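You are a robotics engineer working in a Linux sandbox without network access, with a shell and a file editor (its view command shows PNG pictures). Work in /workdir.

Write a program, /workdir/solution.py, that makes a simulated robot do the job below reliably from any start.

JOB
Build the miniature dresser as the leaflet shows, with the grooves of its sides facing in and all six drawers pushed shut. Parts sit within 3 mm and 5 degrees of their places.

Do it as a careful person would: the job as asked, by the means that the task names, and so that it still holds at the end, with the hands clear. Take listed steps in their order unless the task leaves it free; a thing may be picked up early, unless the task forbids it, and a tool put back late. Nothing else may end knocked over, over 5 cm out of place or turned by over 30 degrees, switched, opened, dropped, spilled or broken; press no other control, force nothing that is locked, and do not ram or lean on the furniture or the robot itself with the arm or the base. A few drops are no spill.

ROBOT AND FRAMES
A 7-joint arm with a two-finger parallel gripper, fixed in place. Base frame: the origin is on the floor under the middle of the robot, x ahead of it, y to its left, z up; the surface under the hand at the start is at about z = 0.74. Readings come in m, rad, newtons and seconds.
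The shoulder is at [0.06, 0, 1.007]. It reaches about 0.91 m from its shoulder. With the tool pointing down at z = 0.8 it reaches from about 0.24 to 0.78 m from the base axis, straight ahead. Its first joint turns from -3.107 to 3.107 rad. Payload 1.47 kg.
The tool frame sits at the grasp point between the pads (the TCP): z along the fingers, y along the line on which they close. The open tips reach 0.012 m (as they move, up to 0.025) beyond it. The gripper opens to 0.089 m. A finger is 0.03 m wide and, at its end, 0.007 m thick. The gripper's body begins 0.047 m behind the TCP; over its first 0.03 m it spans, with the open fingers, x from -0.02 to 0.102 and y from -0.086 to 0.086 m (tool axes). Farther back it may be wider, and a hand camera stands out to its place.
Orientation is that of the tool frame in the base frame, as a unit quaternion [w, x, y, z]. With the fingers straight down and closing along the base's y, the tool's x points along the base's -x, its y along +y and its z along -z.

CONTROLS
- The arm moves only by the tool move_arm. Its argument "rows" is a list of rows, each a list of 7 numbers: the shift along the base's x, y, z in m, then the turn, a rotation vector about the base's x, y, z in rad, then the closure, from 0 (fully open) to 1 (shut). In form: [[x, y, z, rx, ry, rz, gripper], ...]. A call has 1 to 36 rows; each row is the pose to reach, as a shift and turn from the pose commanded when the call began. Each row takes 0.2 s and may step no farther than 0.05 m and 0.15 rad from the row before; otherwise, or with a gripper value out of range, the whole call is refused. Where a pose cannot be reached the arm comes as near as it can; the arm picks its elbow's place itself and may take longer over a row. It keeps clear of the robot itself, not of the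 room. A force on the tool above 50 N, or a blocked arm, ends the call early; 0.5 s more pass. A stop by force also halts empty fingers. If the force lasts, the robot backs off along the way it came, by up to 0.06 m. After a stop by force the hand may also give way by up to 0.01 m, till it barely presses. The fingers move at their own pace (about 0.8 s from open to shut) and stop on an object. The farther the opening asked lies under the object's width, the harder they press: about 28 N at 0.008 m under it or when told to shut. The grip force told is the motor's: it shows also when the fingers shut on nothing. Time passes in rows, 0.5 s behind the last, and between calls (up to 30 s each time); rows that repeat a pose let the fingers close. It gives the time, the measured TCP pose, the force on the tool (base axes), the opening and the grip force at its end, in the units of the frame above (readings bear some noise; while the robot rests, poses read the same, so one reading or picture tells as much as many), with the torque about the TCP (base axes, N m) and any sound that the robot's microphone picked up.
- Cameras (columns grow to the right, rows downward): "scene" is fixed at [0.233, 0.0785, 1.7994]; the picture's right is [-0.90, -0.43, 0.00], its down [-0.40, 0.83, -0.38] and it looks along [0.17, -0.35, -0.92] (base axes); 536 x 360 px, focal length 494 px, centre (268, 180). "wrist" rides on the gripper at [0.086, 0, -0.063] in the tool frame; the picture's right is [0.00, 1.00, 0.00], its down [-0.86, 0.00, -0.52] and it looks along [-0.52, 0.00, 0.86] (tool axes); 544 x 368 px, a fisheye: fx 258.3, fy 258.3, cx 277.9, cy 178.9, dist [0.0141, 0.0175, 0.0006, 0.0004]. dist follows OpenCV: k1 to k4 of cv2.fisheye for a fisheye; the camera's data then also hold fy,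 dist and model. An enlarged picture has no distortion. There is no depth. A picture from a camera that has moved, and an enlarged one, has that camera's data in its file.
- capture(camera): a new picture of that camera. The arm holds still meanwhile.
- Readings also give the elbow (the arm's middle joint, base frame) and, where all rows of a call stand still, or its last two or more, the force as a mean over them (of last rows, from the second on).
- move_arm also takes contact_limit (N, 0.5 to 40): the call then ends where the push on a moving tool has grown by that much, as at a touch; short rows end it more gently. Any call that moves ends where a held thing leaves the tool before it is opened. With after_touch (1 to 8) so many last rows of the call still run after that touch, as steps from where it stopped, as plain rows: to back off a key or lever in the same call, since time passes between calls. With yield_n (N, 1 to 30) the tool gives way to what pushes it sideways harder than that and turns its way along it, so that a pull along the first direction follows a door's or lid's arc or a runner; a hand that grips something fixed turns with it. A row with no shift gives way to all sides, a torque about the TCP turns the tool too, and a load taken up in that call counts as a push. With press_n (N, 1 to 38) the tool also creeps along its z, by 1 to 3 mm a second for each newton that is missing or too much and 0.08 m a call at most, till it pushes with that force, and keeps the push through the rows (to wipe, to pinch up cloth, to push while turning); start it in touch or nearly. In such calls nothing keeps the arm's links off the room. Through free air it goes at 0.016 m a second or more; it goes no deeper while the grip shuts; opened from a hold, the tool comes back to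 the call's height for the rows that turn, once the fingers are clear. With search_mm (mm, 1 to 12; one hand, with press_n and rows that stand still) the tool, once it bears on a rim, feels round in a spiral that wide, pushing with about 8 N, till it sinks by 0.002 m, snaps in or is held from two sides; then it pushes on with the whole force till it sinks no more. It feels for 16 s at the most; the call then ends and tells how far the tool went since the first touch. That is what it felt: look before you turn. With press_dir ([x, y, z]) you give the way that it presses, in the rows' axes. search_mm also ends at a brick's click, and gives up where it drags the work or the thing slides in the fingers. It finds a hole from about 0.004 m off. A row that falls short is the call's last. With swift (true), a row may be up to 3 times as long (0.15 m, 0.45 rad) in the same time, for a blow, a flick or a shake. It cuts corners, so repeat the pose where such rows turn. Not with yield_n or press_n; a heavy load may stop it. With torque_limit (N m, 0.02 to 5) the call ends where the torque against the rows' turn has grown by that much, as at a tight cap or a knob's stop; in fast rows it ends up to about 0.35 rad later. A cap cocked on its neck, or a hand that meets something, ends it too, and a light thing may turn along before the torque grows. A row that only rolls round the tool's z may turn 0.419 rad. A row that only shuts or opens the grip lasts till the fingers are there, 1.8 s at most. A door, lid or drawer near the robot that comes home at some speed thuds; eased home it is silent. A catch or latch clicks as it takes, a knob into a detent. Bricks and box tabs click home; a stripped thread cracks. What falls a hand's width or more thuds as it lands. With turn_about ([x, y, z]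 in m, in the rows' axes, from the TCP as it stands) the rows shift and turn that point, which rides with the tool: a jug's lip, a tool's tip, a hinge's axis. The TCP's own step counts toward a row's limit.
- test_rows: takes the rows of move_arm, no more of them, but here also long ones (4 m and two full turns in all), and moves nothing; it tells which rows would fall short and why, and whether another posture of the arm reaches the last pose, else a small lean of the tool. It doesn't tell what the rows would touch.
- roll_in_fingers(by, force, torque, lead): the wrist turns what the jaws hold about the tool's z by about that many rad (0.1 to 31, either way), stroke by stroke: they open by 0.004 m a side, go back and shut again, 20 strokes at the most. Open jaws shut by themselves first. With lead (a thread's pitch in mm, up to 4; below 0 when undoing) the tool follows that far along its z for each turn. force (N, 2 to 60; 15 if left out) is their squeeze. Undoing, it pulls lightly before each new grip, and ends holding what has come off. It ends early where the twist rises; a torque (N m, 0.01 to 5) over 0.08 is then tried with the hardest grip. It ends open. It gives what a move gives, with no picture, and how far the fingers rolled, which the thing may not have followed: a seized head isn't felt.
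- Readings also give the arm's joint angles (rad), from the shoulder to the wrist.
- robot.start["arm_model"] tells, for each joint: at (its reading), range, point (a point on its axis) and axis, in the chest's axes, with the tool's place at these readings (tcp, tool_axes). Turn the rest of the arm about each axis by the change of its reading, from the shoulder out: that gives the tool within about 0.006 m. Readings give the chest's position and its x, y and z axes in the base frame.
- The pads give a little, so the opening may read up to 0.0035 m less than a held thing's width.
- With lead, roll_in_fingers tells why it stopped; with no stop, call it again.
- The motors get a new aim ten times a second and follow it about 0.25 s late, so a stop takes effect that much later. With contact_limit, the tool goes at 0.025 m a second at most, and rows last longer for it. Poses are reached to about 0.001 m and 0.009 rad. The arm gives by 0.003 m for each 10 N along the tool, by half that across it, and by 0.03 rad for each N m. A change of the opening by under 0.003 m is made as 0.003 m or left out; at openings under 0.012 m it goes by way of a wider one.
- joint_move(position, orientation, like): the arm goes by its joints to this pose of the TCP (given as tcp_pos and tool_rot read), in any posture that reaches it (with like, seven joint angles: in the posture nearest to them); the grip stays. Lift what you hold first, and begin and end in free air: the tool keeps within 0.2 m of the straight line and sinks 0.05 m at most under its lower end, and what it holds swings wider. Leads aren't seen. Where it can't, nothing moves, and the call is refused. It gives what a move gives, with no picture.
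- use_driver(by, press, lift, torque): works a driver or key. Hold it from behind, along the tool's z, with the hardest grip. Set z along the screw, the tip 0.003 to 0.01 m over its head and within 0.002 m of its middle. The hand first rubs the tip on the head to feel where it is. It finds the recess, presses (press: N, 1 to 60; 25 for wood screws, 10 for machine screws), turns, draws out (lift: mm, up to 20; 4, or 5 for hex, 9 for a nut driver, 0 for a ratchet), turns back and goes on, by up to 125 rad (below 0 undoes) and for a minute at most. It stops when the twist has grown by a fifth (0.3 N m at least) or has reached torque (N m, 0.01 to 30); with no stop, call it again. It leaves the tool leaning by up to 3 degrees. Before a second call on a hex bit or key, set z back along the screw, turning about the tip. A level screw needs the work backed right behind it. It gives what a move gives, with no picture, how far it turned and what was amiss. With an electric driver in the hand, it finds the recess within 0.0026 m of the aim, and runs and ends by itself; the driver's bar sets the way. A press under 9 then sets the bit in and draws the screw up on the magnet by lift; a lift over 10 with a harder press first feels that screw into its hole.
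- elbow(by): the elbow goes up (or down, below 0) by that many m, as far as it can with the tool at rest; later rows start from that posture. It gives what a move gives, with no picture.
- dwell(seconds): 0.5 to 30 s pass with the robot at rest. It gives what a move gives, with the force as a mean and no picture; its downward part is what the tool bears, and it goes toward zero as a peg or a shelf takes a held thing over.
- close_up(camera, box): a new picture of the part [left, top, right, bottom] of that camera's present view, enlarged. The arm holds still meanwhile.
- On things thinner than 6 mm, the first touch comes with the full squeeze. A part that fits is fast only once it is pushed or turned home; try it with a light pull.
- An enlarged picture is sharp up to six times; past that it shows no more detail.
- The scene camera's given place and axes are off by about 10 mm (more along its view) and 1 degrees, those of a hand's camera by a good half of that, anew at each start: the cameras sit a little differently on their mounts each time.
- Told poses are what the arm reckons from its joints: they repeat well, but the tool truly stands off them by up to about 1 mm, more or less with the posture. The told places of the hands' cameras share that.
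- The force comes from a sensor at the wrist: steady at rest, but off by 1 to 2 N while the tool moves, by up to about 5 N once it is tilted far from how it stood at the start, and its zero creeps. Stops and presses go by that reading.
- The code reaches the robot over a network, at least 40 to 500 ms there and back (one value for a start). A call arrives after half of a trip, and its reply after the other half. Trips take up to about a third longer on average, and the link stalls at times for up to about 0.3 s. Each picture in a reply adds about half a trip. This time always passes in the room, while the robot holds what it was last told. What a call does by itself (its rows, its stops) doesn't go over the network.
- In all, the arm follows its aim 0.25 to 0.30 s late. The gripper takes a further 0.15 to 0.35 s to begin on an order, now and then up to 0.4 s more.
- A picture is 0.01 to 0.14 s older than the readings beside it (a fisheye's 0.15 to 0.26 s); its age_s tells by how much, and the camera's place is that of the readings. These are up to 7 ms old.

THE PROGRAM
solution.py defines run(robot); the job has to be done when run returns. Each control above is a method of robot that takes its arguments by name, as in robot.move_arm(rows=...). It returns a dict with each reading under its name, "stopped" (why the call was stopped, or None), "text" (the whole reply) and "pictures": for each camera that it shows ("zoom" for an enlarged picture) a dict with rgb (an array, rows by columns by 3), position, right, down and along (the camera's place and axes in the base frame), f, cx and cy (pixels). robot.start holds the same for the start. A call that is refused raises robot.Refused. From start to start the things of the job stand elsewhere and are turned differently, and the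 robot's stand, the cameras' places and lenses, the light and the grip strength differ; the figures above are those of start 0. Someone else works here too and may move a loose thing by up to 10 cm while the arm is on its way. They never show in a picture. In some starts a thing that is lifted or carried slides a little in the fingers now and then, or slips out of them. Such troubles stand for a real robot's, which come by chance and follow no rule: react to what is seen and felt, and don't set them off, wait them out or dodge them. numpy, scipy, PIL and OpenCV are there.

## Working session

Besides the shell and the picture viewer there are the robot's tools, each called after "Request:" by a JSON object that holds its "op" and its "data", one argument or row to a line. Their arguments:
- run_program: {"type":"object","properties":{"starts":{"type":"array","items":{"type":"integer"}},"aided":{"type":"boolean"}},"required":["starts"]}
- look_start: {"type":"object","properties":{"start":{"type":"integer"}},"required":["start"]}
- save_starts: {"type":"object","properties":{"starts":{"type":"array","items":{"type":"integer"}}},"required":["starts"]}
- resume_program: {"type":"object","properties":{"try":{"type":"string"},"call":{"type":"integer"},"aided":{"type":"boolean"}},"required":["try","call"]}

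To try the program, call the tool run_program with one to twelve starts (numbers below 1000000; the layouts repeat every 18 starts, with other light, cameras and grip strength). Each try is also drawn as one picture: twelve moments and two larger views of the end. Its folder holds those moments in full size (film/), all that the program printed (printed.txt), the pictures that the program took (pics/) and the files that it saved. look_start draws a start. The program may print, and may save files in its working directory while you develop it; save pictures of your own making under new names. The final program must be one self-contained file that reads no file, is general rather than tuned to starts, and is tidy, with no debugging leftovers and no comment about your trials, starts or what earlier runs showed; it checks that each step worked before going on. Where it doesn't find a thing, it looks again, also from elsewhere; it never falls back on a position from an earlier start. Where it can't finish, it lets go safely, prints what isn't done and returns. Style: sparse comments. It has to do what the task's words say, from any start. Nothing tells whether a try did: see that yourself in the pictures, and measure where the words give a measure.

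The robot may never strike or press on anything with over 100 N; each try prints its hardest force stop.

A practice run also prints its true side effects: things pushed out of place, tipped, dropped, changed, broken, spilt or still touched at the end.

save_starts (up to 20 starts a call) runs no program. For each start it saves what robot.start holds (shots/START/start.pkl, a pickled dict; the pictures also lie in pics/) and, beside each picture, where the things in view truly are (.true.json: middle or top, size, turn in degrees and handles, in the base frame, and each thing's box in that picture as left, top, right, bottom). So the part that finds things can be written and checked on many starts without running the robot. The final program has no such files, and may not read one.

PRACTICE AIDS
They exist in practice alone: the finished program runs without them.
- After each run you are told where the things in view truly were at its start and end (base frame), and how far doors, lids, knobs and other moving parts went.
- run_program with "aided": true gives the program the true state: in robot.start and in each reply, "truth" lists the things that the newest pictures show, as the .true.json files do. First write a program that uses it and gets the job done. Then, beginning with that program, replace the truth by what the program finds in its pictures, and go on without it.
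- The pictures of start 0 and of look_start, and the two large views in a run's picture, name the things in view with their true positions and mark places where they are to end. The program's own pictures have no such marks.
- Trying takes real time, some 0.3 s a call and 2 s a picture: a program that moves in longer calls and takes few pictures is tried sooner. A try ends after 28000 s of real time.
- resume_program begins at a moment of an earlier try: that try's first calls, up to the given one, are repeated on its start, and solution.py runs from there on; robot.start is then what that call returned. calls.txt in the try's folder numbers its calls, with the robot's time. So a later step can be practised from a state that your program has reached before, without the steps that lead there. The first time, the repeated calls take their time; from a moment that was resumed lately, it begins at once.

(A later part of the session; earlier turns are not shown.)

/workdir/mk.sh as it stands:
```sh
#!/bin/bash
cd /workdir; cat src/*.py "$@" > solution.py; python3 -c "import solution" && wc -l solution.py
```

```bash
cd /workdir && cat src/65_plan.py; cat dev/wrap.py dev/x_slide.py dev/load.py dev/show.sh
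```

```text
# ---------------------------------------------------------------- choosing how to take and bring a part

class Pick:
    """A way to take a part: its pose (of those that look alike), the grasp, and the room at each finger."""

    def __init__(self, part, pose, grasp, room, cost):
        self.part, self.pose, self.grasp, self.room, self.cost = part, pose, grasp, room, cost
        self.tool, self.joints, self.hold, self.slid = pose @ grasp.pose, None, inv(grasp.pose), False


Way = collections.namedtuple("Way", "joints cost stop")


def tight(clearance):
    return max(0.0, 5 - clearance) ** 2 / 8


def awkward(q):
    return abs(q[2]) + 2 * max(0, 0.9 - q[3]) + 2 * max(0, q[3] - 2.7) + 2 * max(0, abs(q[6]) - 2.7)


class Planner(Scout):
    def strain(self, poses):
        """A posture that carries the tool through these poses, with its cost; None if there is none."""
        best = None
        for first in self.arm.chain.postures(poses[0]):
            path = [first] + [self.arm.chain.solve(pose, first) for pose in poses[1:]]
            if all(q is not None and apart(q, first) < 1.2 for q in path):
                cost = 0.15 * apart(first, self.arm.joints) + max(map(awkward, path))
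                if best is None or cost < best.cost:
                    best = Way(first, cost, 0)
        return best

    def way_in(self, slot, part, grasp, need):
        """How to fit a part that is held like this; None if it can't be done."""
        cloud, first = self.cloud(part), self.site @ slot.approach @ grasp.pose
        shut, wide = Hand.at(grasp.width), Hand.at(grasp.width + 8)
        for stop in slot.stops:
            last = self.site @ slot.at(stop) @ grasp.pose
            coming = [between(first, last, s) for s in (0, 0.5, 1)]
            leaving = coming if slot.slides else [last @ shift(z=-back) for back in (0, 15, 35)]
            clear = min(self.clearance(hand, pose, cloud) for hand, poses in ((shut, coming), (wide, leaving))
                        for pose in poses)
            way = self.strain([first, last, shift(z=25) @ first]) if clear > need else None
            if way:
                return Way(way.joints, way.cost + tight(clear) + 0.1 * (stop - slot.stops[0]), stop)
        return None

    def way_down(self, part, pose, grasp):
        """How to set down a part that is held like this; None if it can't be done."""
        cloud, tool = self.cloud(part), pose @ grasp.pose
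        clear = min(self.clearance(Hand.at(grasp.width + more), tool @ shift(z=-back), cloud)
                    for more, back in ((0, 0), (8, 0), (8, 25)))
        return self.strain([shift(z=25) @ tool, tool, tool @ shift(z=-STANDOFF)]) if clear > 0.8 else None

    def raised(self, part, pose, grasp):
        """The grasp, moved up until the fingers clear what the part lies on; None if too little is left to hold."""
        rise = 1.7 - self.clearance(Hand.at(grasp.width), pose @ grasp.pose, np.zeros((0, 3)))
        if rise <= 0:
            return grasp
        moved = inv(pose) @ shift(z=rise) @ pose @ grasp.pose
        x, y, z = apply(inv(moved), part.kind.shape.points).T / MM
        held = (np.abs(x) < 14) & (y > grasp.width / 2 - 1.5) & (np.abs(z - tip(grasp.width) + 10) < 9)
        return Grasp(moved, grasp.width, grasp.cost + rise / 10) if held.sum() >= 5 else None

    def picks(self, part, grasps):
        """The ways to take this part with a clear hand, whether in reach or not."""
        cloud, others = self.cloud(), self.cloud(part)
        for same, grasp in itertools.product(part.kind.same, grasps):
            pose = part.pose @ same
            grasp = (pose @ grasp.pose)[2, 2] < -0.6 and self.raised(part, pose, grasp)
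            if not grasp:
                continue
            tool = pose @ grasp.pose
            clear, room = max((min(self.clearance(Hand.at(grasp.width + 2 * room), tool @ shift(z=-back), cloud)
                                   for back in (0, 25)), room) for room in (9, 7, 5, 3.5))
            clear = min(clear, self.clearance(Hand.at(grasp.width), tool, others))
            if clear > 1.5 and self.clearance(Hand.at(grasp.width + 4), tool, cloud) > 1:
                eye = (tool @ shift(z=-STANDOFF) @ CAMERA)[:3, 3]
                failures = sum(gap(tool, other)[0] < 8 and gap(tool, other)[1] < 4 for other in self.failed)
                yield Pick(part, pose, grasp, room, grasp.cost + tight(clear) + 2 * self.hidden(part, eye) + 2 * failures)

    def choose(self, picks, onward):
        """The cheapest pick in reach for which there is a way onward."""
        best = None
        for pick in sorted(picks, key=lambda p: p.cost):
            if best and pick.cost >= best.cost:
                break
            way = self.strain([pick.tool @ shift(z=-STANDOFF), pick.tool, shift(z=25) @ pick.tool])
            then = way and onward(pick)
            if then:
                pick.joints, pick.cost = way.joints, pick.cost + way.cost + then.cost
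                best = pick if best is None or pick.cost < best.cost else best
        return best

    def blockers(self, slot, grasp=None):
        """The loose parts that lie where a part would come in, or the hand that holds it so."""
        bodies = [(slot.kind.bulk, pose) for pose in (slot.approach, slot.at(slot.stroke))]
        if grasp and slot.slides:
            bodies += [(Hand.at(grasp.width + 8), pose @ grasp.pose) for pose in (slot.approach, slot.at(slot.stops[0]))]
        return [p for p in self.loose if any(
            body.distance(apply(inv(self.site @ pose) @ p.pose, p.kind.bulk.skin)) < 5 for body, pose in bodies)]

    def plan(self, slot, parts):
        blockers = self.blockers(slot)
        picks = [pick for part in parts if all(b is part for b in blockers)
                 for pick in self.picks(part, slot.kind.grasps)]
        need = 0.5 - 0.8 * min(self.setbacks, 3)
        return self.choose(picks, lambda pick: self.way_in(slot, pick.part, pick.grasp, need))

    def plan_flat(self, rails):
        return self.choose([pick for rail in rails for pick in self.picks(rail, FLAT)],
                           lambda pick: self.way_down(pick.part, self.site @ LEDGE, pick.grasp))

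    def free_places(self, part, taken, may_stay):
        """Spots on the open board, the handiest first."""
        spots = np.array([(x, y) for x in range(-360, 391, 15) for y in range(-185, 61, 15) if abs(x) > 135 or y < -165])
        points = apply(self.home, np.c_[spots, np.zeros(len(spots))] * MM)
        room = taken.query(points[:, :2])[0] / MM
        reach, way = norm(points[:, :2] - self.arm.chain.shoulder[:2], axis=1), norm(points - part.centre, axis=1)
        found = []
        for k in np.argsort(8 * np.abs(reach - 0.48) + (45 + part.kind.bulk.radius / MM - room).clip(0) / 20 + way):
            if room[k] > 52 and (may_stay or way[k] > 0.07) and all(norm(spots[k] - other) > 50 for other in found):
                found.append(spots[k])
        return found[:6]

    @staticmethod
    def stages(part):
        """The ways to set a part down that a turn of the hand allows and that leave it no worse, the best first."""
        ups = np.array([(part.pose @ same)[2, :3] for same in part.kind.same])
        stages = [(rot, grasps) for rot, grasps in STAGES[part.kind.name]
                  if rot[2, 2] > ups[:, 2].max() - 0.7 and (ups @ rot[2, :3]).max() > -0.5]
        return sorted(stages, key=lambda stage: -2 * stage[0][2, 2] - (ups @ stage[0][2, :3]).max())

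    def plan_move(self, slot, part):
        """A pick and a new resting pose from which the part is easier to fit, or is out of the way."""
        kind, was, wanted = part.kind, part.pose, part.kind is slot.kind
        picks = list(self.picks(part, HANDLES[kind.name]))
        taken = cKDTree(np.vstack([self.cloud(part), self.racks])[:, :2])
        spots = self.free_places(part, taken, wanted) if picks else ()
        for (rot, next_grasps), spot in itertools.product(self.stages(part), spots):
            goals, aslant = [], np.abs(rot[2, :3]).max() < 0.92
            for yaw in range(0, 360, 30):
                part.pose = self.home @ shift(*spot) @ turn("z", yaw) @ resting(kind.bulk, rot)
                if taken.query(apply(part.pose, kind.bulk.skin)[:, :2])[0].min() < (38 if aslant else 14) * MM:
                    continue
                if not wanted:
                    goals.append((gap(was, part.pose)[1], part.pose))
                elif later := self.choose(self.picks(part, next_grasps), lambda pick: Way(None, 0, 0)):
                    goals.append((later.cost, part.pose))
            part.pose = was
            for _, goal in sorted(goals, key=lambda g: g[0]):
                if pick := self.choose(map(copy.copy, picks), lambda p: self.way_down(part, goal, p.grasp)):
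                    return pick, goal
        return None




# ---- development only
import time, pickle, os, traceback, builtins
np.set_printoptions(precision=2, suppress=True, linewidth=250)
RESUME = None; LOG = []; SPY = [None]; COUNT = [0]; FITS = {}; MARKS = {}; SAVE = [True]
def log(*a):
    if SPY[0] is None: return
    with open('log.txt', 'a') as f: builtins.print(*a, file=f)
def print(*a, **k):
    builtins.print(f'@{SPY[0].n}' if SPY[0] else '', *a, **k); log('!!', *a)
class Spy:
    def __init__(self, robot):
        self.r, self.start, self.Refused, self.n, self.truth = robot, robot.start, robot.Refused, 0, robot.start.get('truth')
        self.pics, self.clock = 0, 0
    def __getattr__(self, name):
        f = getattr(self.r, name)
        def call(**k):
            r = f(**k); self.n += 1; self.clock = r.get('clock', self.clock)
            if r.get('truth') is not None and r.get('pictures'): self.truth = r['truth']
            if r.get('pictures'):
                self.pics += 1
                for p in r['pictures'].values(): p['index'] = self.pics
            if 'tcp_pos' in r and (name != 'dwell' or r['stopped']):
                log(f"  [{self.n}] {name} rows={len(k.get('rows', []))} lim={k.get('contact_limit')} t={r['clock']:.1f} p={np.array(r['tcp_pos'])*1000} F={np.array(r['wrist_force'])} w={r['gripper_width']*1000:.1f} q={np.array(r['joint angles'])} {('STOP ' + r['stopped']) if r['stopped'] else ''}")
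            if 'tcp_pos' in r:
                extra = [l for l in r['text'].splitlines() if l.split(':')[0] not in r]
                if extra: log('       TEXT', extra)
            return r
        return call
def overlay(fit, tag):
    ims = {}
    for (view, shape, seen, covers), t in zip(fit.sights, getattr(fit, 'traces', [])):
        im = ims.setdefault(id(view), np.ascontiguousarray(view.rgb[..., ::-1]))
        for p in view.pixels(apply(seen(fit.d), t.points)):
            cv2.circle(im, tuple(np.int32(p * 16)), 14, (0, 255, 0), -1, cv2.LINE_AA, 4)
    for k, im in enumerate(ims.values()):
        cv2.putText(im, f'{tag} {fit.support:.2f}', (4, 530), 0, 0.6, (0, 255, 255), 2)
        cv2.imwrite(f'fit_{COUNT[0]:03d}_{k}.jpg', im, [1, 80])
_fit = Bench.fit
def fit_logged(self, parts, views, pivot, sigma, shape=None):
    f = _fit(self, parts, views, pivot, sigma, shape)
    if not SAVE[0] or SPY[0] is None: return f
    COUNT[0] += 1
    tag = parts[0].kind.name + ('+' if len(parts) > 1 else '') + (' held' if parts[0] is self.held else '')
    log(f"  fit {COUNT[0]} @{SPY[0].n} {tag}: d={f.d[:3]/MM}{f.d[3:6]/DEG} sup={f.support:.2f} bal={f.balance:.2f} ev={f.evidence:.0f} n={f.count}")
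    overlay(f, tag)
    FITS[COUNT[0]] = dict(world=world(self), parts=[([self.base] + self.parts).index(p) if p in [self.base] + self.parts else (p.kind.name, p.pose) for p in parts],
                          views=[(v.index, v.tool, v.opening, v.pose) for v in views], pivot=pivot, sigma=sigma, shape=next((n for n in ('bulk', 'front') if shape is getattr(parts[0].kind, n)), None), d=f.d)
    return f
Bench.fit = fit_logged
def world(b):
    return dict(home=b.home, site=b.site, done=[SLOTS.index(s) for s in b.done], mount=b.arm.mount, hold=b.hold, held=b.parts.index(b.held) if b.held in b.parts else None, hue=b.board_hue, racks=b.racks, leaflet=b.leaflet.points / MM,
                parts=[(p.kind.name, p.pose, SLOTS.index(p.slot) if p.slot else None) for p in b.parts], closure=b.arm.closure, aim=b.arm.aim)
def restore(b, w):
    b.home, b.arm.mount, b.hold, b.parts, b.board_hue, b.racks = w['home'], w['mount'], w['hold'], [], w['hue'], w['racks'] if 'racks' in w else np.vstack(w['holders'] or [np.zeros((0, 3))])
    b.place = b.base.pose = w.get('site', w['home'])
    b.done = {SLOTS[k] for k in w.get('done', [s for _, _, s in w['parts'] if s is not None])}
    for name, pose, slot in w['parts']:
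        b.parts.append(Part(KINDS[name], pose)); b.parts[-1].slot = None if slot is None else SLOTS[slot]
    p = w['leaflet']; b.leaflet = leaflet(p[:, 0].min(), p[:, 0].max(), p[:, 1].min())
    b.held = None if w['held'] is None else b.parts[w['held']]
    b.arm.closure, b.arm.aim = w['closure'], w['aim']
_vi = View.__init__
def view_init(self, picture, *a, **k):
    _vi(self, picture, *a, **k); self.index = picture.get('index', 0)
View.__init__ = view_init
def brief(b, p):
    m = inv(b.home) @ p.pose; return f'{p.kind.name}{np.round(apply(m, p.kind.shape.middle) / MM)}{np.round(rotvec(m) / DEG)}'
def traced(cls, name, before=None, after=None, quiet=False):
    f = getattr(cls, name)
    def g(self, *a, **k):
        if SPY[0] is None: return f(self, *a, **k)
        if before: before(self, *a, **k)
        old = SAVE[0]; SAVE[0] = old and not quiet
        try: r = f(self, *a, **k)
        finally: SAVE[0] = old
        if after: after(self, r, *a, **k)
        return r
    setattr(cls, name, g)
def dump(): pickle.dump(dict(fits=FITS, marks=MARKS, reviews=REVIEWS), open('log.pkl', 'wb'))
REVIEWS = []
def mark(b, slot):
    MARKS[SPY[0].n] = world(b); log(f'== {slot.name} mark {SPY[0].n} t={SPY[0].clock:.0f}')
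traced(Builder, 'step', before=mark)
traced(Builder, 'take', before=lambda b, p: log('  take', brief(b, p.part), f'cost {p.cost:.2f} room {p.room} g', np.round(p.grasp.pose[:3, 3] / MM), np.round(p.grasp.pose[:3, 2], 2), p.joints))
traced(Builder, 'make_room', before=lambda b, s: log('!! make room', s.name))
traced(Builder, 'set_down', before=lambda b, p, *a, **k: log('  set down', (inv(b.home) @ p)[:3, 3] / MM))
traced(Builder, 'push_in', after=lambda b, r, s, stop: log(f'  pushed in: out {r:.2f} stop {stop}'))
traced(Builder, 'examine', after=lambda b, r, p: log(f'  EXAMINED {p.slot.name} out {r[0]:.1f} {r[1]} site', (inv(b.home) @ b.site)[:2, 3] / MM, f'{rotvec(inv(b.home) @ b.site)[2] / DEG:.1f}'))
traced(Builder, 'slid', quiet=True, after=lambda b, r, v, h: log(f'  slid? sup {r.support:.2f} ev {r.evidence:.0f}', (apply(inv(v.tool) @ r.pose, b.held.kind.shape.middle) - apply(h, b.held.kind.shape.middle)) / MM))
traced(Builder, 'gauge', after=lambda b, r, s, **k: log(f'  gauge {r} {b.standing(s).min():.1f} {b.standing(s).max():.1f}'))
traced(Builder, 'back_out', before=lambda b, s, c: log('!! back out', s.name, c))
traced(Bench, 'route', after=lambda b, r, *a: log(f'  route slack {r[0]:.2f} z {(r[1][0][2, 3] - b.home[2, 3]) / MM if r[1] else 0:.0f}'))
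traced(Scout, 'judge', quiet=True, after=lambda b, r, p, v: r > 0.38 and log(f'    judge {brief(b, p)} {r:.2f} views {len(b.showing(p, v))} like {b.likeness(p, v):.2f}'))
traced(Scout, 'identify', quiet=True, after=lambda b, r, p, v, *a: log(f'    identify {brief(b, p)} same={r}'))
traced(Scout, 'search', before=lambda b, v, a: REVIEWS.append(dict(world=world(b), area=a)),
       after=lambda b, r, v, a: (REVIEWS[-1].update(views=[(x.index, x.tool, x.opening, x.pose) for x in v], after=world(b)), log('  FOUND', len(b.parts), *(brief(b, p) for p in b.loose))))
traced(Scout, 'get_bearings', after=lambda b, r, v: log('  bearings', b.board_hue, b.leaflet.points.min(axis=0) / MM, b.leaflet.points.max(axis=0) / MM))
traced(Bench, 'calibrate', after=lambda b, f: log('  calib', b.arm.mount[:3, 3] / MM, rotvec(b.arm.mount) / DEG, b.home[:3, 3] / MM, rotvec(b.home) / DEG))
traced(Arm, 'repose', before=lambda a, j: np.abs(j - a.joints).max() > 0.3 and log('   planned', j))
traced(Arm, 'move', after=lambda a, r, *l, **k: r and (gap(a.aim, a.pose)[0] > 1.3 or gap(a.aim, a.pose)[1] > 0.7) and log('   OFF', (a.pose - a.aim)[:3, 3] / MM, gap(a.aim, a.pose)[1]))
def true_pose(t):
    name = t['name'].split()[-1]; P = frame(pos=t['centre']) @ turn('z', t['yaw'])
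    if name == 'back': P = P @ turn('x', 3)
    return Part(KINDS[name], P @ frame(pos=-KINDS[name].bulk.middle))
def from_truth(b, truth):
    for t in truth:
        p = true_pose(t)
        if all(norm(p.centre - q.centre) > 0.02 for q in b.parts): b.parts.append(p)
def base_from_truth(truth):
    for name, off in (('dresser top', (175, 155)), ('gallery rail', (335, 137)), ('dresser divider', (215, 52))):
        for t in truth:
            if t['name'] == name: return frame(pos=(*t['centre'][:2], 0.769)) @ turn('z', t['yaw']) @ shift(*off)
_run = run
def run(robot):
    spy = SPY[0] = Spy(robot)
    if RESUME:
        spy.start = {**spy.start, **spy.dwell(seconds=0.5)}; spy.start['pictures'] = spy.capture(camera='wrist')['pictures']
        Builder.prepare = lambda b: restore(b, pickle.loads(RESUME))
    if 'main' in globals(): Builder.assemble = main
    try: _run(spy)
    except Exception: print(traceback.format_exc()[-700:])
    print('t', spy.clock); dump()
_withdraw = Builder.withdraw
def withdraw(b):
    print('drift', (inv(b.home) @ b.site)[:2, 3] / MM, f'{rotvec(inv(b.home) @ b.site)[2] / DEG:.1f}'); _withdraw(b)
Builder.withdraw = withdraw

_grab = Builder.grab
def grab(self, pick, *legs):
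    was = pick.pose
    if pick.part.kind.name in ('back', 'side', 'divider') and not getattr(pick.part, 'slipped', 0):
        pick.part.slipped = 1
        rng = np.random.default_rng(int(abs(pick.pose[0, 3]) * 1e6))
        dx, dz = rng.uniform(-7, 7), rng.uniform(10, 26)
        print('inject', pick.part.kind.name, round(dx, 1), round(dz, 1))
        off = shift(-dx, 0, -dz)
        pick.pose = pick.tool @ off @ inv(pick.tool) @ pick.pose
        legs = [(pose @ off, pace) for pose, pace in legs]
    try: _grab(self, pick, *legs)
    finally: pick.pose = was
Builder.grab = grab
def main(b):
    for slot in SLOTS[:5]: b.fill(slot)
import sys,pickle,json,time,glob,functools
sys.path.insert(0,'/workdir')
from solution import *
import solution
from PIL import Image
@functools.cache
def files(run):
    fs=[f for f in sorted(glob.glob(f'/workdir/runs/{run}/pics/*.png'),key=lambda f:int(f.split('/')[-1].split('_')[0])) if '/000_' not in f and f.count('.')==1]
    if 'RESUME = b' in open(f'/workdir/runs/{run}/solution.py').read(): fs=fs[next(i for i,f in enumerate(fs) if '_wrist' in f):]
    return fs
def pic(run,index):
    f=files(run)[index-1]; d=json.load(open(f[:-4]+'.json')); d['rgb']=np.array(Image.open(f).convert('RGB')); d['file']=f; return d
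def views(run, items):
    vs=[]
    for index,tool,opening,pose in items:
        p=pic(run,index); v=View(p,tool,opening); v.pose=pose; v.file=p['file']; vs.append(v)
    return vs
def bench(start, cls=None):
    class R: pass
    R.start=pickle.load(open(f'/workdir/shots/{start%18}/start.pkl','rb'))
    return (cls or Builder)(R)
@functools.cache
def logof(run): return pickle.load(open(f'/workdir/runs/{run}/log.pkl','rb'))
def case(run,k):
    F=logof(run)['fits'][k]; b=bench(int(run.split('start')[1])); restore(b,F['world']); vs=views(run,F['views'])
    parts=[([b.base]+b.parts)[p] if isinstance(p,int) else Part(KINDS[p[0]],p[1]) for p in F['parts']]
    return b,parts,vs,F
def draw(fits, view, colours=((0,255,0),(0,0,255),(255,200,0)), gamma=0.7):
    im=(255*(np.ascontiguousarray(view.rgb[...,::-1])/255)**gamma).astype(np.uint8)
    for fit,c in zip(fits,colours):
        for (v,shape,seen,covers),t in zip(fit.sights,getattr(fit,'traces',[])):
            if v is view:
                for p,w in zip(v.pixels(apply(seen(fit.d),t.points)),t.weight):
                    if w>0.05: cv2.circle(im,tuple(np.int32(p*16)),12,c,-1,cv2.LINE_AA,4)
    cv2.putText(im,' '.join(f'{f.support:.2f}' for f in fits),(4,530),0,0.6,(0,255,255),2)
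    return im
def sheet(ims,cols,out='tmp/m.png',scale=1.0):
    ims=list(ims)+[0*ims[0]]*(-len(ims)%cols)
    m=np.vstack([np.hstack(ims[i:i+cols]) for i in range(0,len(ims),cols)]); cv2.imwrite(out,cv2.resize(m,None,fx=scale,fy=scale,interpolation=cv2.INTER_AREA))
#!/bin/bash
# usage: show.sh RUN "pattern" N
grep -m1 -A$3 -- "$2" /workdir/runs/$1/log.txt | sed 's/ q=\[[^]]*\]//; s/ bal=.*//; s/move_arm rows=/mv/; s/lim=None //; s/  */ /g' | cut -c1-${4:-170}
```

```bash
cd /workdir && ./mk.sh dev/wrap.py dev/x_slide.py
```

```text
2042 solution.py
```

Request:
{"op": "run_program", "data": {
  "starts": [90,95,96,98,74],
  "aided": true
}}

```text
start 90: the program ran to its end; ended at 522 s after 290 calls; force stops 0; side effects: none; picture: runs/034_start90/film.png
truly, at the start (base frame, m): dresser side middle [0.506, -0.152, 0.805], turned -135.0 degrees; dresser divider middle [0.552, -0.106, 0.805], turned -135.0 degrees; dresser side middle [0.597, -0.06, 0.805], turned 45.0 degrees; dresser back middle [0.652, -0.129, 0.8], turned -135.0 degrees; dresser top middle [0.45, -0.062, 0.762], turned -135.0 degrees; gallery rail middle [0.576, 0.039, 0.763], turned -135.0 degrees; drawer shelf middle [0.23, -0.279, 0.76], turned -135.0 degrees; drawer shelf middle [0.173, -0.336, 0.76], turned -135.0 degrees; drawer shelf middle [0.117, -0.392, 0.76], turned -135.0 degrees; drawer shelf middle [0.06, -0.449, 0.76], turned -135.0 degrees; miniature drawer middle [0.336, -0.493, 0.762], turned -139.0 degrees; miniature drawer middle [0.061, -0.344, 0.76], turned 50.0 degrees; miniature drawer middle [0.2, -0.603, 0.762], turned 15.0 degrees; miniature drawer middle [0.545, -0.204, 0.762], turned 136.0 degrees; miniature drawer middle [0.23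, -0.419, 0.762], turned -150.0 degrees; miniature drawer middle [0.094, -0.533, 0.762], turned -85.0 degrees
truly, at the end (base frame, m): dresser side middle [0.477, -0.251, 0.813], turned -135.0 degrees; dresser divider middle [0.434, -0.295, 0.813], turned -135.0 degrees; dresser side middle [0.391, -0.338, 0.813], turned 45.0 degrees; dresser back middle [0.453, -0.313, 0.807], turned 45.0 degrees; dresser top middle [0.435, -0.296, 0.863], turned -135.0 degrees; gallery rail middle [0.574, 0.04, 0.763], turned -135.0 degrees; drawer shelf middle [0.228, -0.279, 0.76], turned -135.0 degrees; drawer shelf middle [0.172, -0.336, 0.76], turned -135.0 degrees; drawer shelf middle [0.115, -0.393, 0.76], turned -135.0 degrees; miniature drawer middle [0.335, -0.492, 0.762], turned -139.0 degrees; miniature drawer middle [0.06, -0.345, 0.76], turned 48.0 degrees; miniature drawer middle [0.199, -0.603, 0.762], turned 15.0 degrees; miniature drawer middle [0.543, -0.203, 0.762], turned 137.0 degrees; miniature drawer middle [0.229, -0.418, 0.762], turned -150.0 degrees; dresser plinth middle [0.436, -0.296, 0.759], turned -135.0 degrees; dresser board middle [0.391, -0.25, 0.75], turned -135.0 degrees
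@118 inject side 0.2 10.8
@143 inject side 2.1 24.5
@167 inject divider -2.8 15.1
@198 inject back -1.3 12.0
@203 back: the back has slid in the fingers
@289 drift [1.24 0.33] 0.4
@290 Not done: lower left shelf, lower right shelf, upper left shelf, upper right shelf, bottom left drawer, bottom right drawer, middle left drawer, middle right drawer, upper left drawer, upper right drawer, rail.
@290 t 522.2

start 95: the program ran to its end; ended at 472 s after 277 calls; force stops 0; side effects: none; picture: runs/034_start95/film.png
truly, at the start (base frame, m): dresser side middle [0.223, 0.576, 0.805], turned -45.0 degrees; dresser divider middle [0.177, 0.622, 0.805], turned -45.0 degrees; dresser side middle [0.131, 0.668, 0.805], turned 135.0 degrees; dresser back middle [0.2, 0.723, 0.8], turned -45.0 degrees; dresser top middle [0.132, 0.521, 0.762], turned -45.0 degrees; gallery rail middle [0.032, 0.647, 0.763], turned -45.0 degrees; drawer shelf middle [0.35, 0.301, 0.76], turned -45.0 degrees; drawer shelf middle [0.407, 0.244, 0.76], turned -45.0 degrees; drawer shelf middle [0.463, 0.187, 0.76], turned -45.0 degrees; drawer shelf middle [0.52, 0.131, 0.76], turned -45.0 degrees; miniature drawer middle [0.506, 0.421, 0.762], turned -45.0 degrees; miniature drawer middle [0.559, 0.379, 0.762], turned -39.0 degrees; miniature drawer middle [0.695, 0.261, 0.762], turned -153.0 degrees; miniature drawer middle [0.236, 0.386, 0.762], turned -79.0 degrees; miniature drawer middle [0.503, 0.29, 0.762], turned -45.0 degrees; miniature drawer middle [0.618, 0.174, 0.762], turned 104.0 degrees
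truly, at the end (base frame, m): dresser side middle [0.321, 0.55, 0.813], turned -45.0 degrees; dresser divider middle [0.364, 0.507, 0.813], turned -45.0 degrees; dresser side middle [0.407, 0.463, 0.813], turned 135.0 degrees; dresser back middle [0.384, 0.526, 0.807], turned 135.0 degrees; dresser top middle [0.366, 0.508, 0.863], turned -45.0 degrees; gallery rail middle [0.031, 0.646, 0.763], turned -45.0 degrees; drawer shelf middle [0.35, 0.3, 0.76], turned -45.0 degrees; drawer shelf middle [0.407, 0.244, 0.76], turned -45.0 degrees; drawer shelf middle [0.463, 0.187, 0.76], turned -45.0 degrees; drawer shelf middle [0.52, 0.131, 0.76], turned -45.0 degrees; miniature drawer middle [0.506, 0.421, 0.762], turned -45.0 degrees; miniature drawer middle [0.559, 0.379, 0.762], turned -39.0 degrees; miniature drawer middle [0.695, 0.261, 0.762], turned -153.0 degrees; miniature drawer middle [0.235, 0.385, 0.762], turned -79.0 degrees; miniature drawer middle [0.503, 0.29, 0.762], turned -45.0 degrees; miniature drawer middle [0.618, 0.173, 0.762], turned 104.0 degrees
@91 inject side -4.2 24.2
@114 inject side -6.9 10.4
@139 inject divider 5.0 17.8
@165 inject back -7.0 12.6
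@170 back: the back has slid in the fingers
@198 inject back -6.7 11.5
@203 back: the back has slid in the fingers
@276 drift [-0.53  0.52] -0.2
@277 Not done: lower left shelf, lower right shelf, upper left shelf, upper right shelf, bottom left drawer, bottom right drawer, middle left drawer, middle right drawer, upper left drawer, upper right drawer, rail.
@277 t 471.9

start 96: the program ran to its end; ended at 431 s after 250 calls; force stops 0; side effects: none; picture: runs/034_start96/film.png
truly, at the start (base frame, m): dresser side middle [0.258, 0.541, 0.805], turned -45.0 degrees; dresser divider middle [0.212, 0.587, 0.805], turned -45.0 degrees; dresser side middle [0.166, 0.633, 0.805], turned 135.0 degrees; dresser back middle [0.235, 0.687, 0.8], turned -45.0 degrees; dresser top middle [0.168, 0.486, 0.762], turned -45.0 degrees; gallery rail middle [0.067, 0.612, 0.763], turned -45.0 degrees; drawer shelf middle [0.385, 0.265, 0.76], turned -45.0 degrees; drawer shelf middle [0.442, 0.209, 0.76], turned -45.0 degrees; drawer shelf middle [0.499, 0.152, 0.76], turned -45.0 degrees; drawer shelf middle [0.555, 0.095, 0.76], turned -45.0 degrees; miniature drawer middle [0.285, 0.32, 0.762], turned -104.0 degrees; miniature drawer middle [0.535, 0.409, 0.762], turned -166.0 degrees; miniature drawer middle [0.728, 0.236, 0.762], turned -51.0 degrees; miniature drawer middle [0.443, 0.303, 0.762], turned 55.0 degrees; miniature drawer middle [0.556, 0.285, 0.762], turned -88.0 degrees; miniature drawer middle [0.581, 0.195, 0.762], turned 134.0 degrees
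truly, at the end (base frame, m): dresser side middle [0.356, 0.513, 0.813], turned -45.0 degrees; dresser divider middle [0.4, 0.47, 0.813], turned -45.0 degrees; dresser side middle [0.443, 0.428, 0.813], turned 135.0 degrees; dresser back middle [0.419, 0.49, 0.807], turned -45.0 degrees; dresser top middle [0.401, 0.472, 0.863], turned -45.0 degrees; gallery rail middle [0.067, 0.612, 0.763], turned -45.0 degrees; drawer shelf middle [0.385, 0.265, 0.76], turned -45.0 degrees; drawer shelf middle [0.442, 0.209, 0.76], turned -45.0 degrees; drawer shelf middle [0.499, 0.152, 0.76], turned -45.0 degrees; drawer shelf middle [0.555, 0.095, 0.76], turned -45.0 degrees; miniature drawer middle [0.285, 0.32, 0.762], turned -104.0 degrees; miniature drawer middle [0.535, 0.409, 0.762], turned -166.0 degrees; miniature drawer middle [0.443, 0.303, 0.762], turned 55.0 degrees; miniature drawer middle [0.556, 0.285, 0.762], turned -88.0 degrees; miniature drawer middle [0.581, 0.195, 0.762], turned 134.0 degrees; dresser plinth middle [0.402, 0.472, 0.759], turned -45.0 degrees
@101 inject side 4.6 16.6
@124 inject side 4.2 10.9
@149 inject divider -2.1 25.1
@174 inject back -3.4 22.7
@179 back: the back has slid in the fingers
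@249 drift [0.08 0.49] 0.3
@250 Not done: lower left shelf, lower right shelf, upper left shelf, upper right shelf, bottom left drawer, bottom right drawer, middle left drawer, middle right drawer, upper left drawer, upper right drawer, rail.
@250 t 431.2

start 98: the program ran to its end; ended at 533 s after 297 calls; force stops 0; side effects: none; picture: runs/034_start98/film.png
truly, at the start (base frame, m): dresser side middle [0.293, 0.576, 0.805], turned -45.0 degrees; dresser divider middle [0.247, 0.622, 0.805], turned -45.0 degrees; dresser side middle [0.202, 0.668, 0.805], turned 135.0 degrees; dresser back middle [0.27, 0.723, 0.8], turned -45.0 degrees; dresser top middle [0.203, 0.521, 0.762], turned -45.0 degrees; gallery rail middle [0.103, 0.647, 0.763], turned -45.0 degrees; drawer shelf middle [0.421, 0.301, 0.76], turned -45.0 degrees; drawer shelf middle [0.477, 0.244, 0.76], turned -45.0 degrees; drawer shelf middle [0.534, 0.187, 0.76], turned -45.0 degrees; drawer shelf middle [0.59, 0.131, 0.76], turned -45.0 degrees; miniature drawer middle [0.391, 0.646, 0.762], turned 139.0 degrees; miniature drawer middle [0.663, 0.374, 0.762], turned -39.0 degrees; miniature drawer middle [0.776, 0.251, 0.762], turned 43.0 degrees; miniature drawer middle [0.476, 0.374, 0.762], turned 154.0 degrees; miniature drawer middle [0.599, 0.291, 0.762], turned 51.0 degrees; miniature drawer middle [0.662, 0.221, 0.762], turned -9.0 degrees
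truly, at the end (base frame, m): dresser side middle [0.393, 0.548, 0.813], turned -45.0 degrees; dresser divider middle [0.436, 0.505, 0.813], turned -45.0 degrees; dresser side middle [0.479, 0.462, 0.813], turned 135.0 degrees; dresser back middle [0.455, 0.524, 0.807], turned 135.0 degrees; dresser top middle [0.438, 0.507, 0.863], turned -45.0 degrees; gallery rail middle [0.103, 0.647, 0.763], turned -45.0 degrees; drawer shelf middle [0.421, 0.301, 0.76], turned -45.0 degrees; drawer shelf middle [0.477, 0.244, 0.76], turned -45.0 degrees; drawer shelf middle [0.534, 0.187, 0.76], turned -45.0 degrees; drawer shelf middle [0.59, 0.131, 0.76], turned -45.0 degrees; miniature drawer middle [0.391, 0.646, 0.762], turned 139.0 degrees; miniature drawer middle [0.663, 0.374, 0.762], turned -39.0 degrees; miniature drawer middle [0.776, 0.251, 0.762], turned 43.0 degrees; miniature drawer middle [0.476, 0.374, 0.762], turned 154.0 degrees; miniature drawer middle [0.599, 0.291, 0.762], turned 51.0 degrees; miniature drawer middle [0.662, 0.221, 0.762], turned -9.0 degrees
@133 inject side -0.9 14.0
@156 inject side -0.6 14.6
@181 inject divider -2.2 13.9
@207 inject back 4.6 13.4
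@212 back: the back has slid in the fingers
@296 drift [0.89 0.45] 0.1
@297 Not done: lower left shelf, lower right shelf, upper left shelf, upper right shelf, bottom left drawer, bottom right drawer, middle left drawer, middle right drawer, upper left drawer, upper right drawer, rail.
@297 t 533.2

start 74: the program ran to its end; ended at 670 s after 382 calls; force stops 0; side effects: none; picture: runs/034_start74/film.png
truly, at the start (base frame, m): dresser side middle [0.415, 0.35, 0.805], turned -90.0 degrees; dresser divider middle [0.415, 0.415, 0.805], turned -90.0 degrees; dresser side middle [0.415, 0.48, 0.805], turned 90.0 degrees; dresser back middle [0.502, 0.47, 0.8], turned -90.0 degrees; dresser top middle [0.312, 0.375, 0.762], turned -90.0 degrees; gallery rail middle [0.33, 0.535, 0.763], turned -90.0 degrees; drawer shelf middle [0.31, 0.065, 0.76], turned -90.0 degrees; drawer shelf middle [0.31, -0.015, 0.76], turned -90.0 degrees; drawer shelf middle [0.31, -0.095, 0.76], turned -90.0 degrees; drawer shelf middle [0.31, -0.175, 0.76], turned -90.0 degrees; miniature drawer middle [0.518, 0.065, 0.762], turned -151.0 degrees; miniature drawer middle [0.262, 0.138, 0.762], turned 177.0 degrees; miniature drawer middle [0.576, -0.162, 0.76], turned -166.0 degrees; miniature drawer middle [0.413, -0.005, 0.762], turned -164.0 degrees; miniature drawer middle [0.432, -0.229, 0.76], turned -164.0 degrees; miniature drawer middle [0.399, -0.132, 0.762], turned 111.0 degrees
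truly, at the end (base frame, m): dresser side middle [0.465, 0.261, 0.813], turned -90.0 degrees; dresser divider middle [0.464, 0.2, 0.813], turned -90.0 degrees; dresser side middle [0.464, 0.139, 0.813], turned 90.0 degrees; dresser back middle [0.491, 0.201, 0.807], turned 90.0 degrees; dresser top middle [0.467, 0.2, 0.863], turned -90.0 degrees; gallery rail middle [0.329, 0.535, 0.763], turned -90.0 degrees; drawer shelf middle [0.31, 0.065, 0.76], turned -90.0 degrees; drawer shelf middle [0.31, -0.015, 0.76], turned -90.0 degrees; drawer shelf middle [0.31, -0.095, 0.76], turned -90.0 degrees; drawer shelf middle [0.31, -0.175, 0.76], turned -90.0 degrees; miniature drawer middle [0.518, 0.065, 0.762], turned -151.0 degrees; miniature drawer middle [0.262, 0.138, 0.762], turned 177.0 degrees; miniature drawer middle [0.576, -0.162, 0.76], turned -166.0 degrees; miniature drawer middle [0.413, -0.005, 0.762], turned -164.0 degrees; miniature drawer middle [0.432, -0.229, 0.76], turned -164.0 degrees; miniature drawer middle [0.399, -0.132, 0.762], turned 111.0 degrees
@222 inject side -2.7 12.7
@245 inject side -3.9 17.5
@270 inject divider -5.2 11.6
@294 inject back 1.6 10.5
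@299 back: the back has slid in the fingers
@380 drift [-0.15 -0.33] -0.4
@381 Not done: lower left shelf, lower right shelf, upper left shelf, upper right shelf, bottom left drawer, bottom right drawer, middle left drawer, middle right drawer, upper left drawer, upper right drawer, rail.
@381 t 670.1
```

```bash
cd /workdir && for r in 90 95 96 98 74; do echo "--- $r"; grep -n -E '^(!!|==)|slid\?|set down|EXAMINED|judge back|FOUND|pushed in|STOP' runs/034_start$r/log.txt | sed -n '/== back/,$p' | sed 's/ q=\[[^]]*\]//; s/  */ /g' | cut -c1-150 | head -40; done
```

```text
--- 90
308:== back mark 194 t=373
315:!! inject back -1.3 12.0
323: slid? sup 0.64 ev 25 [-1.28 1.36 13.59]
324:!! back: the back has slid in the fingers
329: set down [-269.78 38.89 -19.77]
330: [206] move_arm rows=36 lim=4.0 t=394.0 p=[ 669.5 -103.1 853.1] F=[-0.2 0.8 0.8] w=4.0 STOP stopped in row 16: the force on the tool changed by as
340: judge back[-269. 34. 30.][ 6. -1. 0.] 0.52 views 3 like 0.92
341: FOUND 16 drawer[211. 71. -7.][-0. -0. -4.] drawer[ 299. -236. -9.][ 1. 24. -174.] top[-175. -156. -4.][ 9. -1. 0.] drawer[-136. 13. -6.][ 0. -1. 
350:== back mark 221 t=413
373: slid? sup 0.54 ev 12 [-2.51 2.07 3.73]
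384: [241] move_arm rows=15 lim=5.0 t=453.1 p=[ 473.5 -291.1 860.8] F=[-0.6 0.6 0.7] w=4.0 STOP stopped in row 9: the force on the tool changed by as 
391:!! back out back 4
414: pushed in: out -2.31 stop 0
417:== back mark 255 t=471
427: EXAMINED back out -0.7 True site [1.03 0.06] 0.4
428:== top mark 261 t=479
434:== top mark 265 t=487
465: pushed in: out -0.40 stop 0
468:== top mark 287 t=518
472: EXAMINED top out -0.3 True site [1.24 0.33] 0.4
473:!! drift [1.24 0.33] 0.4
476:!! Not done: lower left shelf, lower right shelf, upper left shelf, upper right shelf, bottom left drawer, bottom right drawer, middle left drawer
477:!! t 522.2
--- 95
279:== back mark 159 t=281
289:!! inject back -7.0 12.6
297: slid? sup 0.57 ev 34 [-4.22 0.71 22.37]
298:!! back: the back has slid in the fingers
303: slid? sup 0.55 ev 32 [-2.24 0.13 5.63]
304: set down [-270.1 38.11 -19.59]
305: [173] move_arm rows=36 lim=4.0 t=308.1 p=[221.1 696.2 854.1] F=[0.2 0.5 0.5] w=4.1 STOP stopped in row 22: the force on the tool changed by as mu
318: judge back[-271. 33. 26.][ 0. 10. -180.] 0.45 views 3 like 0.93
319: judge back[-273. 33. 31.][ 6. -0. -0.] 0.54 views 3 like 0.93
323: judge back[-273. 33. 31.][ 0. -180. -10.] 0.57 views 4 like 0.93
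328: FOUND 16 drawer[ -5. -175. -8.][ -0. -0. -34.] drawer[227. 49. -6.][0. 0. 6.] rail[-335. -137. -6.][-1. -0. 0.] shelf[ 215. -158. -8.][ 0. -180. 
338:== back mark 194 t=344
345:!! inject back -6.7 11.5
353: slid? sup 0.65 ev 42 [-1.6 0.24 6.16]
354:!! back: the back has slid in the fingers
359: set down [-272.25 38.49 -19.75]
365: [209] move_arm rows=36 lim=4.0 t=366.8 p=[214.8 699.6 863.6] F=[-0.1 0.2 0.3] w=4.1 STOP stopped in row 6: the force on the tool changed by as mu
375: judge back[-266. 33. 32.][ 6. -0. 0.] 0.53 views 3 like 0.89
376: FOUND 16 drawer[ -5. -175. -8.][ -0. -0. -34.] drawer[227. 49. -6.][0. 0. 6.] rail[-335. -137. -6.][-1. -0. 0.] shelf[ 215. -158. -8.][ 0. -180. 
385:== back mark 224 t=386
427: pushed in: out -0.93 stop 0
431:== back mark 247 t=428
439: EXAMINED back out 0.3 True site [-0.72 1.16] -0.4
440:== top mark 251 t=434
472: pushed in: out -0.10 stop 0
477:== top mark 274 t=468
480: EXAMINED top out -0.4 True site [-0.53 0.52] -0.2
481:!! drift [-0.53 0.52] -0.2
483:!! Not done: lower left shelf, lower right shelf, upper left shelf, upper right shelf, bottom left drawer, bottom right drawer, middle left drawer
484:!! t 471.9
--- 96
275:== back mark 169 t=302
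283:!! inject back -3.4 22.7
291: slid? sup 0.60 ev 37 [-3.94 -0.62 22.42]
292:!! back: the back has slid in the fingers
297: set down [-269.41 37.94 -19.61]
298: [182] move_arm rows=36 lim=4.0 t=327.1 p=[256.4 657.9 864. ] F=[-0.2 -0.4 1.1] w=4.0 STOP stopped in row 15: the force on the tool changed by as 
309: judge back[-269. 33. 30.][ -0. -9. 180.] 0.56 views 3 like 0.92
310: FOUND 16 drawer[143. 47. -7.][ 0. 0. -121.] drawer[145. -91. -7.][ 0. 0. 100.] drawer[398. 67. -7.][-0. -0. -6.] rail[-335. -138. -5.][ 0. -0. 0.
323:== back mark 198 t=350
339: slid? sup 0.57 ev 38 [-1.25 -0.08 2.43]
364: pushed in: out -0.64 stop 0
367:== back mark 221 t=388
373: EXAMINED back out -0.8 True site [-0.07 0.37] 0.5
374:== top mark 224 t=393
405: pushed in: out -0.10 stop 0
410:== top mark 247 t=428
413: EXAMINED top out -0.0 True site [0.08 0.49] 0.3
414:!! drift [0.08 0.49] 0.3
416:!! Not done: lower left shelf, lower right shelf, upper left shelf, upper right shelf, bottom left drawer, bottom right drawer, middle left drawer
417:!! t 431.2
--- 98
317:== back mark 201 t=368
327:!! inject back 4.6 13.4
335: slid? sup 0.76 ev 39 [ 4.06 -0.23 13.74]
336:!! back: the back has slid in the fingers
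339: set down [-269.25 36.28 -19.22]
340: [215] move_arm rows=36 lim=4.0 t=394.3 p=[289.4 696.2 864.9] F=[ 0.6 -0.2 0.3] w=4.1 STOP stopped in row 15: the force on the tool changed by as 
351: judge back[-270. 32. 31.][ 0. -8. 180.] 0.51 views 3 like 0.92
352: FOUND 16 drawer[360. -39. -7.][ 0. -0. 36.] drawer[125. -71. -7.][ 1. 0. -161.] drawer[264. -38. -7.][ 0. -0. 96.] rail[-335. -139. -5.][-1. 0. -
364:== back mark 231 t=418
396: [251] move_arm rows=15 lim=5.0 t=457.4 p=[431. 548.9 870. ] F=[0. 0. 0.3] w=4.1 STOP stopped in row 10: the force on the tool changed by as much 
403:!! back out back 4
420: pushed in: out -0.57 stop 0
423:== back mark 262 t=473
437: EXAMINED back out -0.7 True site [0.92 0.5 ] 0.2
438:== top mark 271 t=492
469: pushed in: out -0.19 stop 0
472:== top mark 294 t=529
475: EXAMINED top out -0.1 True site [0.89 0.45] 0.1
476:!! drift [0.89 0.45] 0.1
479:!! Not done: lower left shelf, lower right shelf, upper left shelf, upper right shelf, bottom left drawer, bottom right drawer, middle left drawer
480:!! t 533.2
--- 74
436:== back mark 290 t=537
443:!! inject back 1.6 10.5
451: slid? sup 0.68 ev 41 [ 0.95 -0.06 12.84]
452:!! back: the back has slid in the fingers
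457: set down [-269.95 37.75 -19.71]
458: [302] move_arm rows=36 lim=4.0 t=557.1 p=[498.1 502. 851.8] F=[ 0.4 -0.4 0.7] w=4.1 STOP stopped in row 17: the force on the tool changed by as m
471: judge back[-271. 33. 30.][ 6. -0. 0.] 0.61 views 3 like 0.91
472: FOUND 16 drawer[433. -35. -10.][ -8. 11. -74.] drawer[209. -54. -7.][ -0. 0. -74.] drawer[139. 52. -7.][ -0. -0. -61.] top[-175. -155. -7.][ 0. -
481:== back mark 318 t=577
514: [338] move_arm rows=15 lim=5.0 t=611.8 p=[492. 231.5 860.4] F=[ 0.3 -0.4 0.9] w=4.1 STOP stopped in row 3: the force on the tool changed by as mu
521:!! back out back 4
545: pushed in: out -1.38 stop 0
549:== back mark 352 t=628
554: EXAMINED back out -0.3 True site [-0.42 -0.37] -0.2
555:== top mark 355 t=632
588: pushed in: out -0.07 stop 0
591:== top mark 378 t=667
594: EXAMINED top out 0.1 True site [-0.15 -0.33] -0.4
595:!! drift [-0.15 -0.33] -0.4
597:!! Not done: lower left shelf, lower right shelf, upper left shelf, upper right shelf, bottom left drawer, bottom right drawer, middle left drawer
598:!! t 670.1
```

```bash
cd /workdir && grep -h 'judge back' runs/032_start9?/log.txt runs/034_start*/log.txt | cut -c1-100 | head -70; cat tmp/t.py | head -40
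```

```text
    judge back[-270.   35.   31.][ 3.  0. -0.] 0.54 views 2 like 0.65
    judge back[-223.   35.   31.][ 4. -0. -0.] 0.41 views 2 like 0.54
    judge back[-243.   35.   31.][ 4. -0. -0.] 0.40 views 2 like 0.58
    judge back[ 367. -198.  -18.][-69. -70.  69.] 0.39 views 1 like 0.52
    judge back[-270.   35.   31.][ 4. -0. -0.] 0.52 views 5 like 0.56
    judge back[-276.  -16.   -7.][   1.  127. -128.] 0.61 views 3 like 0.50
    judge back[-180. -174.  -20.][   0.  131. -123.] 0.40 views 1 like 0.32
    judge back[-276.  -17.   -6.][ -0. 127. 127.] 0.63 views 3 like 0.48
    judge back[-270.   35.   31.][ 3. -0. -0.] 0.51 views 2 like 0.82
    judge back[ 417. -131.   31.][  3.  -4. -90.] 0.39 views 1 like 0.73
    judge back[-238.   37.   31.][ 5. -0. -0.] 0.44 views 2 like 0.59
    judge back[-270.   35.   31.][ -2.  -5. 180.] 0.52 views 4 like 0.71
    judge back[-271.   35.   30.][4. 0. 0.] 0.50 views 2 like 0.78
    judge back[-237.   35.   31.][ 4. -0. -0.] 0.39 views 2 like 0.72
    judge back[ 372. -196.  -17.][-69. -69.  69.] 0.40 views 1 like 0.51
    judge back[-271.   34.   31.][-177.    0.    0.] 0.67 views 6 like 0.67
    judge back[-271.   37.   31.][4. 0. 0.] 0.58 views 2 like 0.77
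    judge back[ 254. -227.   30.][  0.  -0. 180.] 0.44 views 1 like 0.59
    judge back[ 416. -155.   31.][  4.  -4. -90.] 0.41 views 1 like 0.81
    judge back[-292.   40.   31.][ 7. -1.  0.] 0.49 views 2 like 0.64
    judge back[-270.   37.   32.][-176.   -0.   -1.] 0.58 views 3 like 0.70
    judge back[-270.   37.   31.][ 9. -0.  0.] 0.44 views 2 like 0.78
    judge back[ 419. -106.   28.][ 11.   6. -89.] 0.42 views 2 like 0.66
    judge back[-295.   38.   31.][6. 0. 0.] 0.45 views 2 like 0.62
    judge back[419. -44.  30.][  2.  -3. -90.] 0.39 views 2 like 0.68
    judge back[-270.   36.   31.][-177.    0.    0.] 0.61 views 6 like 0.69
    judge back[-270.   36.   30.][ 3.  0. -0.] 0.54 views 2 like 0.84
    judge back[-238.   38.   31.][ 6. -0. -0.] 0.44 views 2 like 0.61
    judge back[ 372. -199.  -18.][-70. -69.  70.] 0.43 views 1 like 0.58
    judge back[-271.   35.   32.][  0. 180.   5.] 0.60 views 4 like 0.72
    judge back[-270.   35.   31.][ 3.  0. -0.] 0.51 views 2 like 0.84
    judge back[419.   0.  26.][  3.  -2. -90.] 0.44 views 1 like 0.82
    judge back[ 418. -128.   31.][  3.  -3. -90.] 0.45 views 1 like 0.73
    judge back[ 418. -105.   30.][  3.  -3. -90.] 0.43 views 2 like 0.70
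    judge back[ 418. -150.   31.][  3.  -3. -90.] 0.39 views 1 like 0.75
    judge back[ 372. -198.  -18.][-69. -69.  69.] 0.39 views 1 like 0.56
    judge back[-270.   35.   31.][ -0.  -5. 180.] 0.54 views 4 like 0.68
    judge back[-267.   33.   35.][ -0.  -9. 180.] 0.42 views 3 like 0.90
    judge back[-266.   33.   30.][ 6. -0. -0.] 0.58 views 3 like 0.91
    judge back[-266.   33.   31.][ -0.  -9. 180.] 0.56 views 4 like 0.86
    judge back[-271.   35.   31.][ 3. -0. -0.] 0.52 views 2 like 0.83
    judge back[147.  91.  32.][8. 1. 0.] 0.42 views 1 like 0.43
    judge back[-270.   35.   32.][  0. 180.   5.] 0.58 views 5 like 0.68
    judge back[ 418. -125.   29.][  5.  -3. -90.] 0.42 views 1 like 0.79
    judge back[-269.   33.   31.][ 3. -1.  0.] 0.52 views 2 like 0.73
    judge back[-270.   34.   30.][   0.    6. -180.] 0.46 views 5 like 0.74
    judge back[412. -27.  36.][ 13.  -3. -89.] 0.39 views 1 like 0.71
    judge back[-270.   28.   30.][ -0.   4. 180.] 0.45 views 2 like 0.65
    judge back[ 428. -145.   31.][ 4.  4. 90.] 0.51 views 1 like 0.74
    judge back[-270.   29.   29.][-2. -0. -0.] 0.41 views 3 like 0.70
    judge back[-269.   33.   31.][ 4. -1. -0.] 0.54 views 2 like 0.83
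    judge back[-223.   33.   31.][4. 1. 0.] 0.40 views 2 like 0.71
    judge back[-270.   33.   30.][   1.    7. -180.] 0.52 views 3 like 0.85
    judge back[-270.   31.   31.][ -0.  -9. 180.] 0.57 views 3 like 0.92
    judge back[-270.   35.   31.][ 3. -0. -0.] 0.47 views 2 like 0.79
    judge back[ 369. -158.  -26.][-73. -71.  69.] 0.40 views 2 like 0.41
    judge back[-270.   35.   32.][ 3.  0. -0.] 0.58 views 5 like 0.69
    judge back[-270.   36.   31.][ 3. -0.  0.] 0.48 views 1 like 0.95
    judge back[-271.   33.   30.][ 6. -0.  0.] 0.61 views 3 like 0.91
    judge back[-270.   35.   31.][ 3. -0. -0.] 0.48 views 2 like 0.72
    judge back[-223.   36.   31.][ 4.  0. -0.] 0.40 views 2 like 0.57
    judge back[-293.   37.   31.][ 5.  0. -0.] 0.39 views 2 like 0.59
    judge back[ 370. -199.  -19.][-70. -70.  69.] 0.38 views 1 like 0.53
    judge back[-270.   36.   31.][ 4. -0. -0.] 0.54 views 5 like 0.54
    judge back[-269.   34.   30.][ 6. -1.  0.] 0.52 views 3 like 0.92
    judge back[-270.   35.   30.][ 3. -0. -0.] 0.55 views 2 like 0.84
    judge back[-238.   35.   31.][ 3. -0. -0.] 0.40 views 2 like 0.75
    judge back[ 372. -198.  -18.][-69. -69.  70.] 0.39 views 1 like 0.47
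    judge back[-270.   35.   31.][  0. 180.   5.] 0.58 views 4 like 0.71
    judge back[-271.   33.   26.][   0.   10. -180.] 0.45 views 3 like 0.93
from dev.load import *
import os,re
def scan(run,name,most=4):
    L=logof(run); log=open(f'runs/{run}/log.txt').read()
    ks=[(int(k),int(c)) for k,c in re.findall(rf'fit (\d+) @(\d+) {name} held',log)]
    seen=set(); out=[]
    for k,c in ks:
        if c in seen or len(out)>=most: continue
        seen.add(c)
        b,parts,vs,F=case(run,k); p=parts[0]; v=vs[0]; was=p.pose; row=[]
        pads=F['pivot']
        for dz in (0,7,14,21,28):
            n=pads[:3,1]; down=n*n[2]-[0,0,1]; p.pose=shift(*(down*dz))@was
            f=b.study(p,v,pads,(1,1,2,1,0.8,1) if dz==0 else (4,1,3,1,0.5,1))
            if dz:
                p.pose=f.pose; f=b.study(p,v,pads,(1,1,1,1,0.5,1))
            x=f.d/f.sigma; miss=f.place-(f.rate@(x-f.at))[:,None]; vote=(f.strength*np.exp(-0.5*(miss/0.8)**2)).max(axis=1)
            g=f.group==1
            m=(inv(pads)@f.pose@inv(was)@pads)[:3,3]/MM
            row.append((m[0],m[2], f.support, f.balance, (vote*f.weight)[g].sum(), f.evidence))
        out.append((c,np.array(row)))
    return out
if __name__=='__main__':
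  res={}
  for run in sorted(r for r in os.listdir('runs') if r[:3] in ('018','019','032')):
    try: res[run]=scan(run,'back')
    except Exception as e: print(run,repr(e)[:80]); continue
  pickle.dump(res,open('tmp/slide.pkl','wb'))
```

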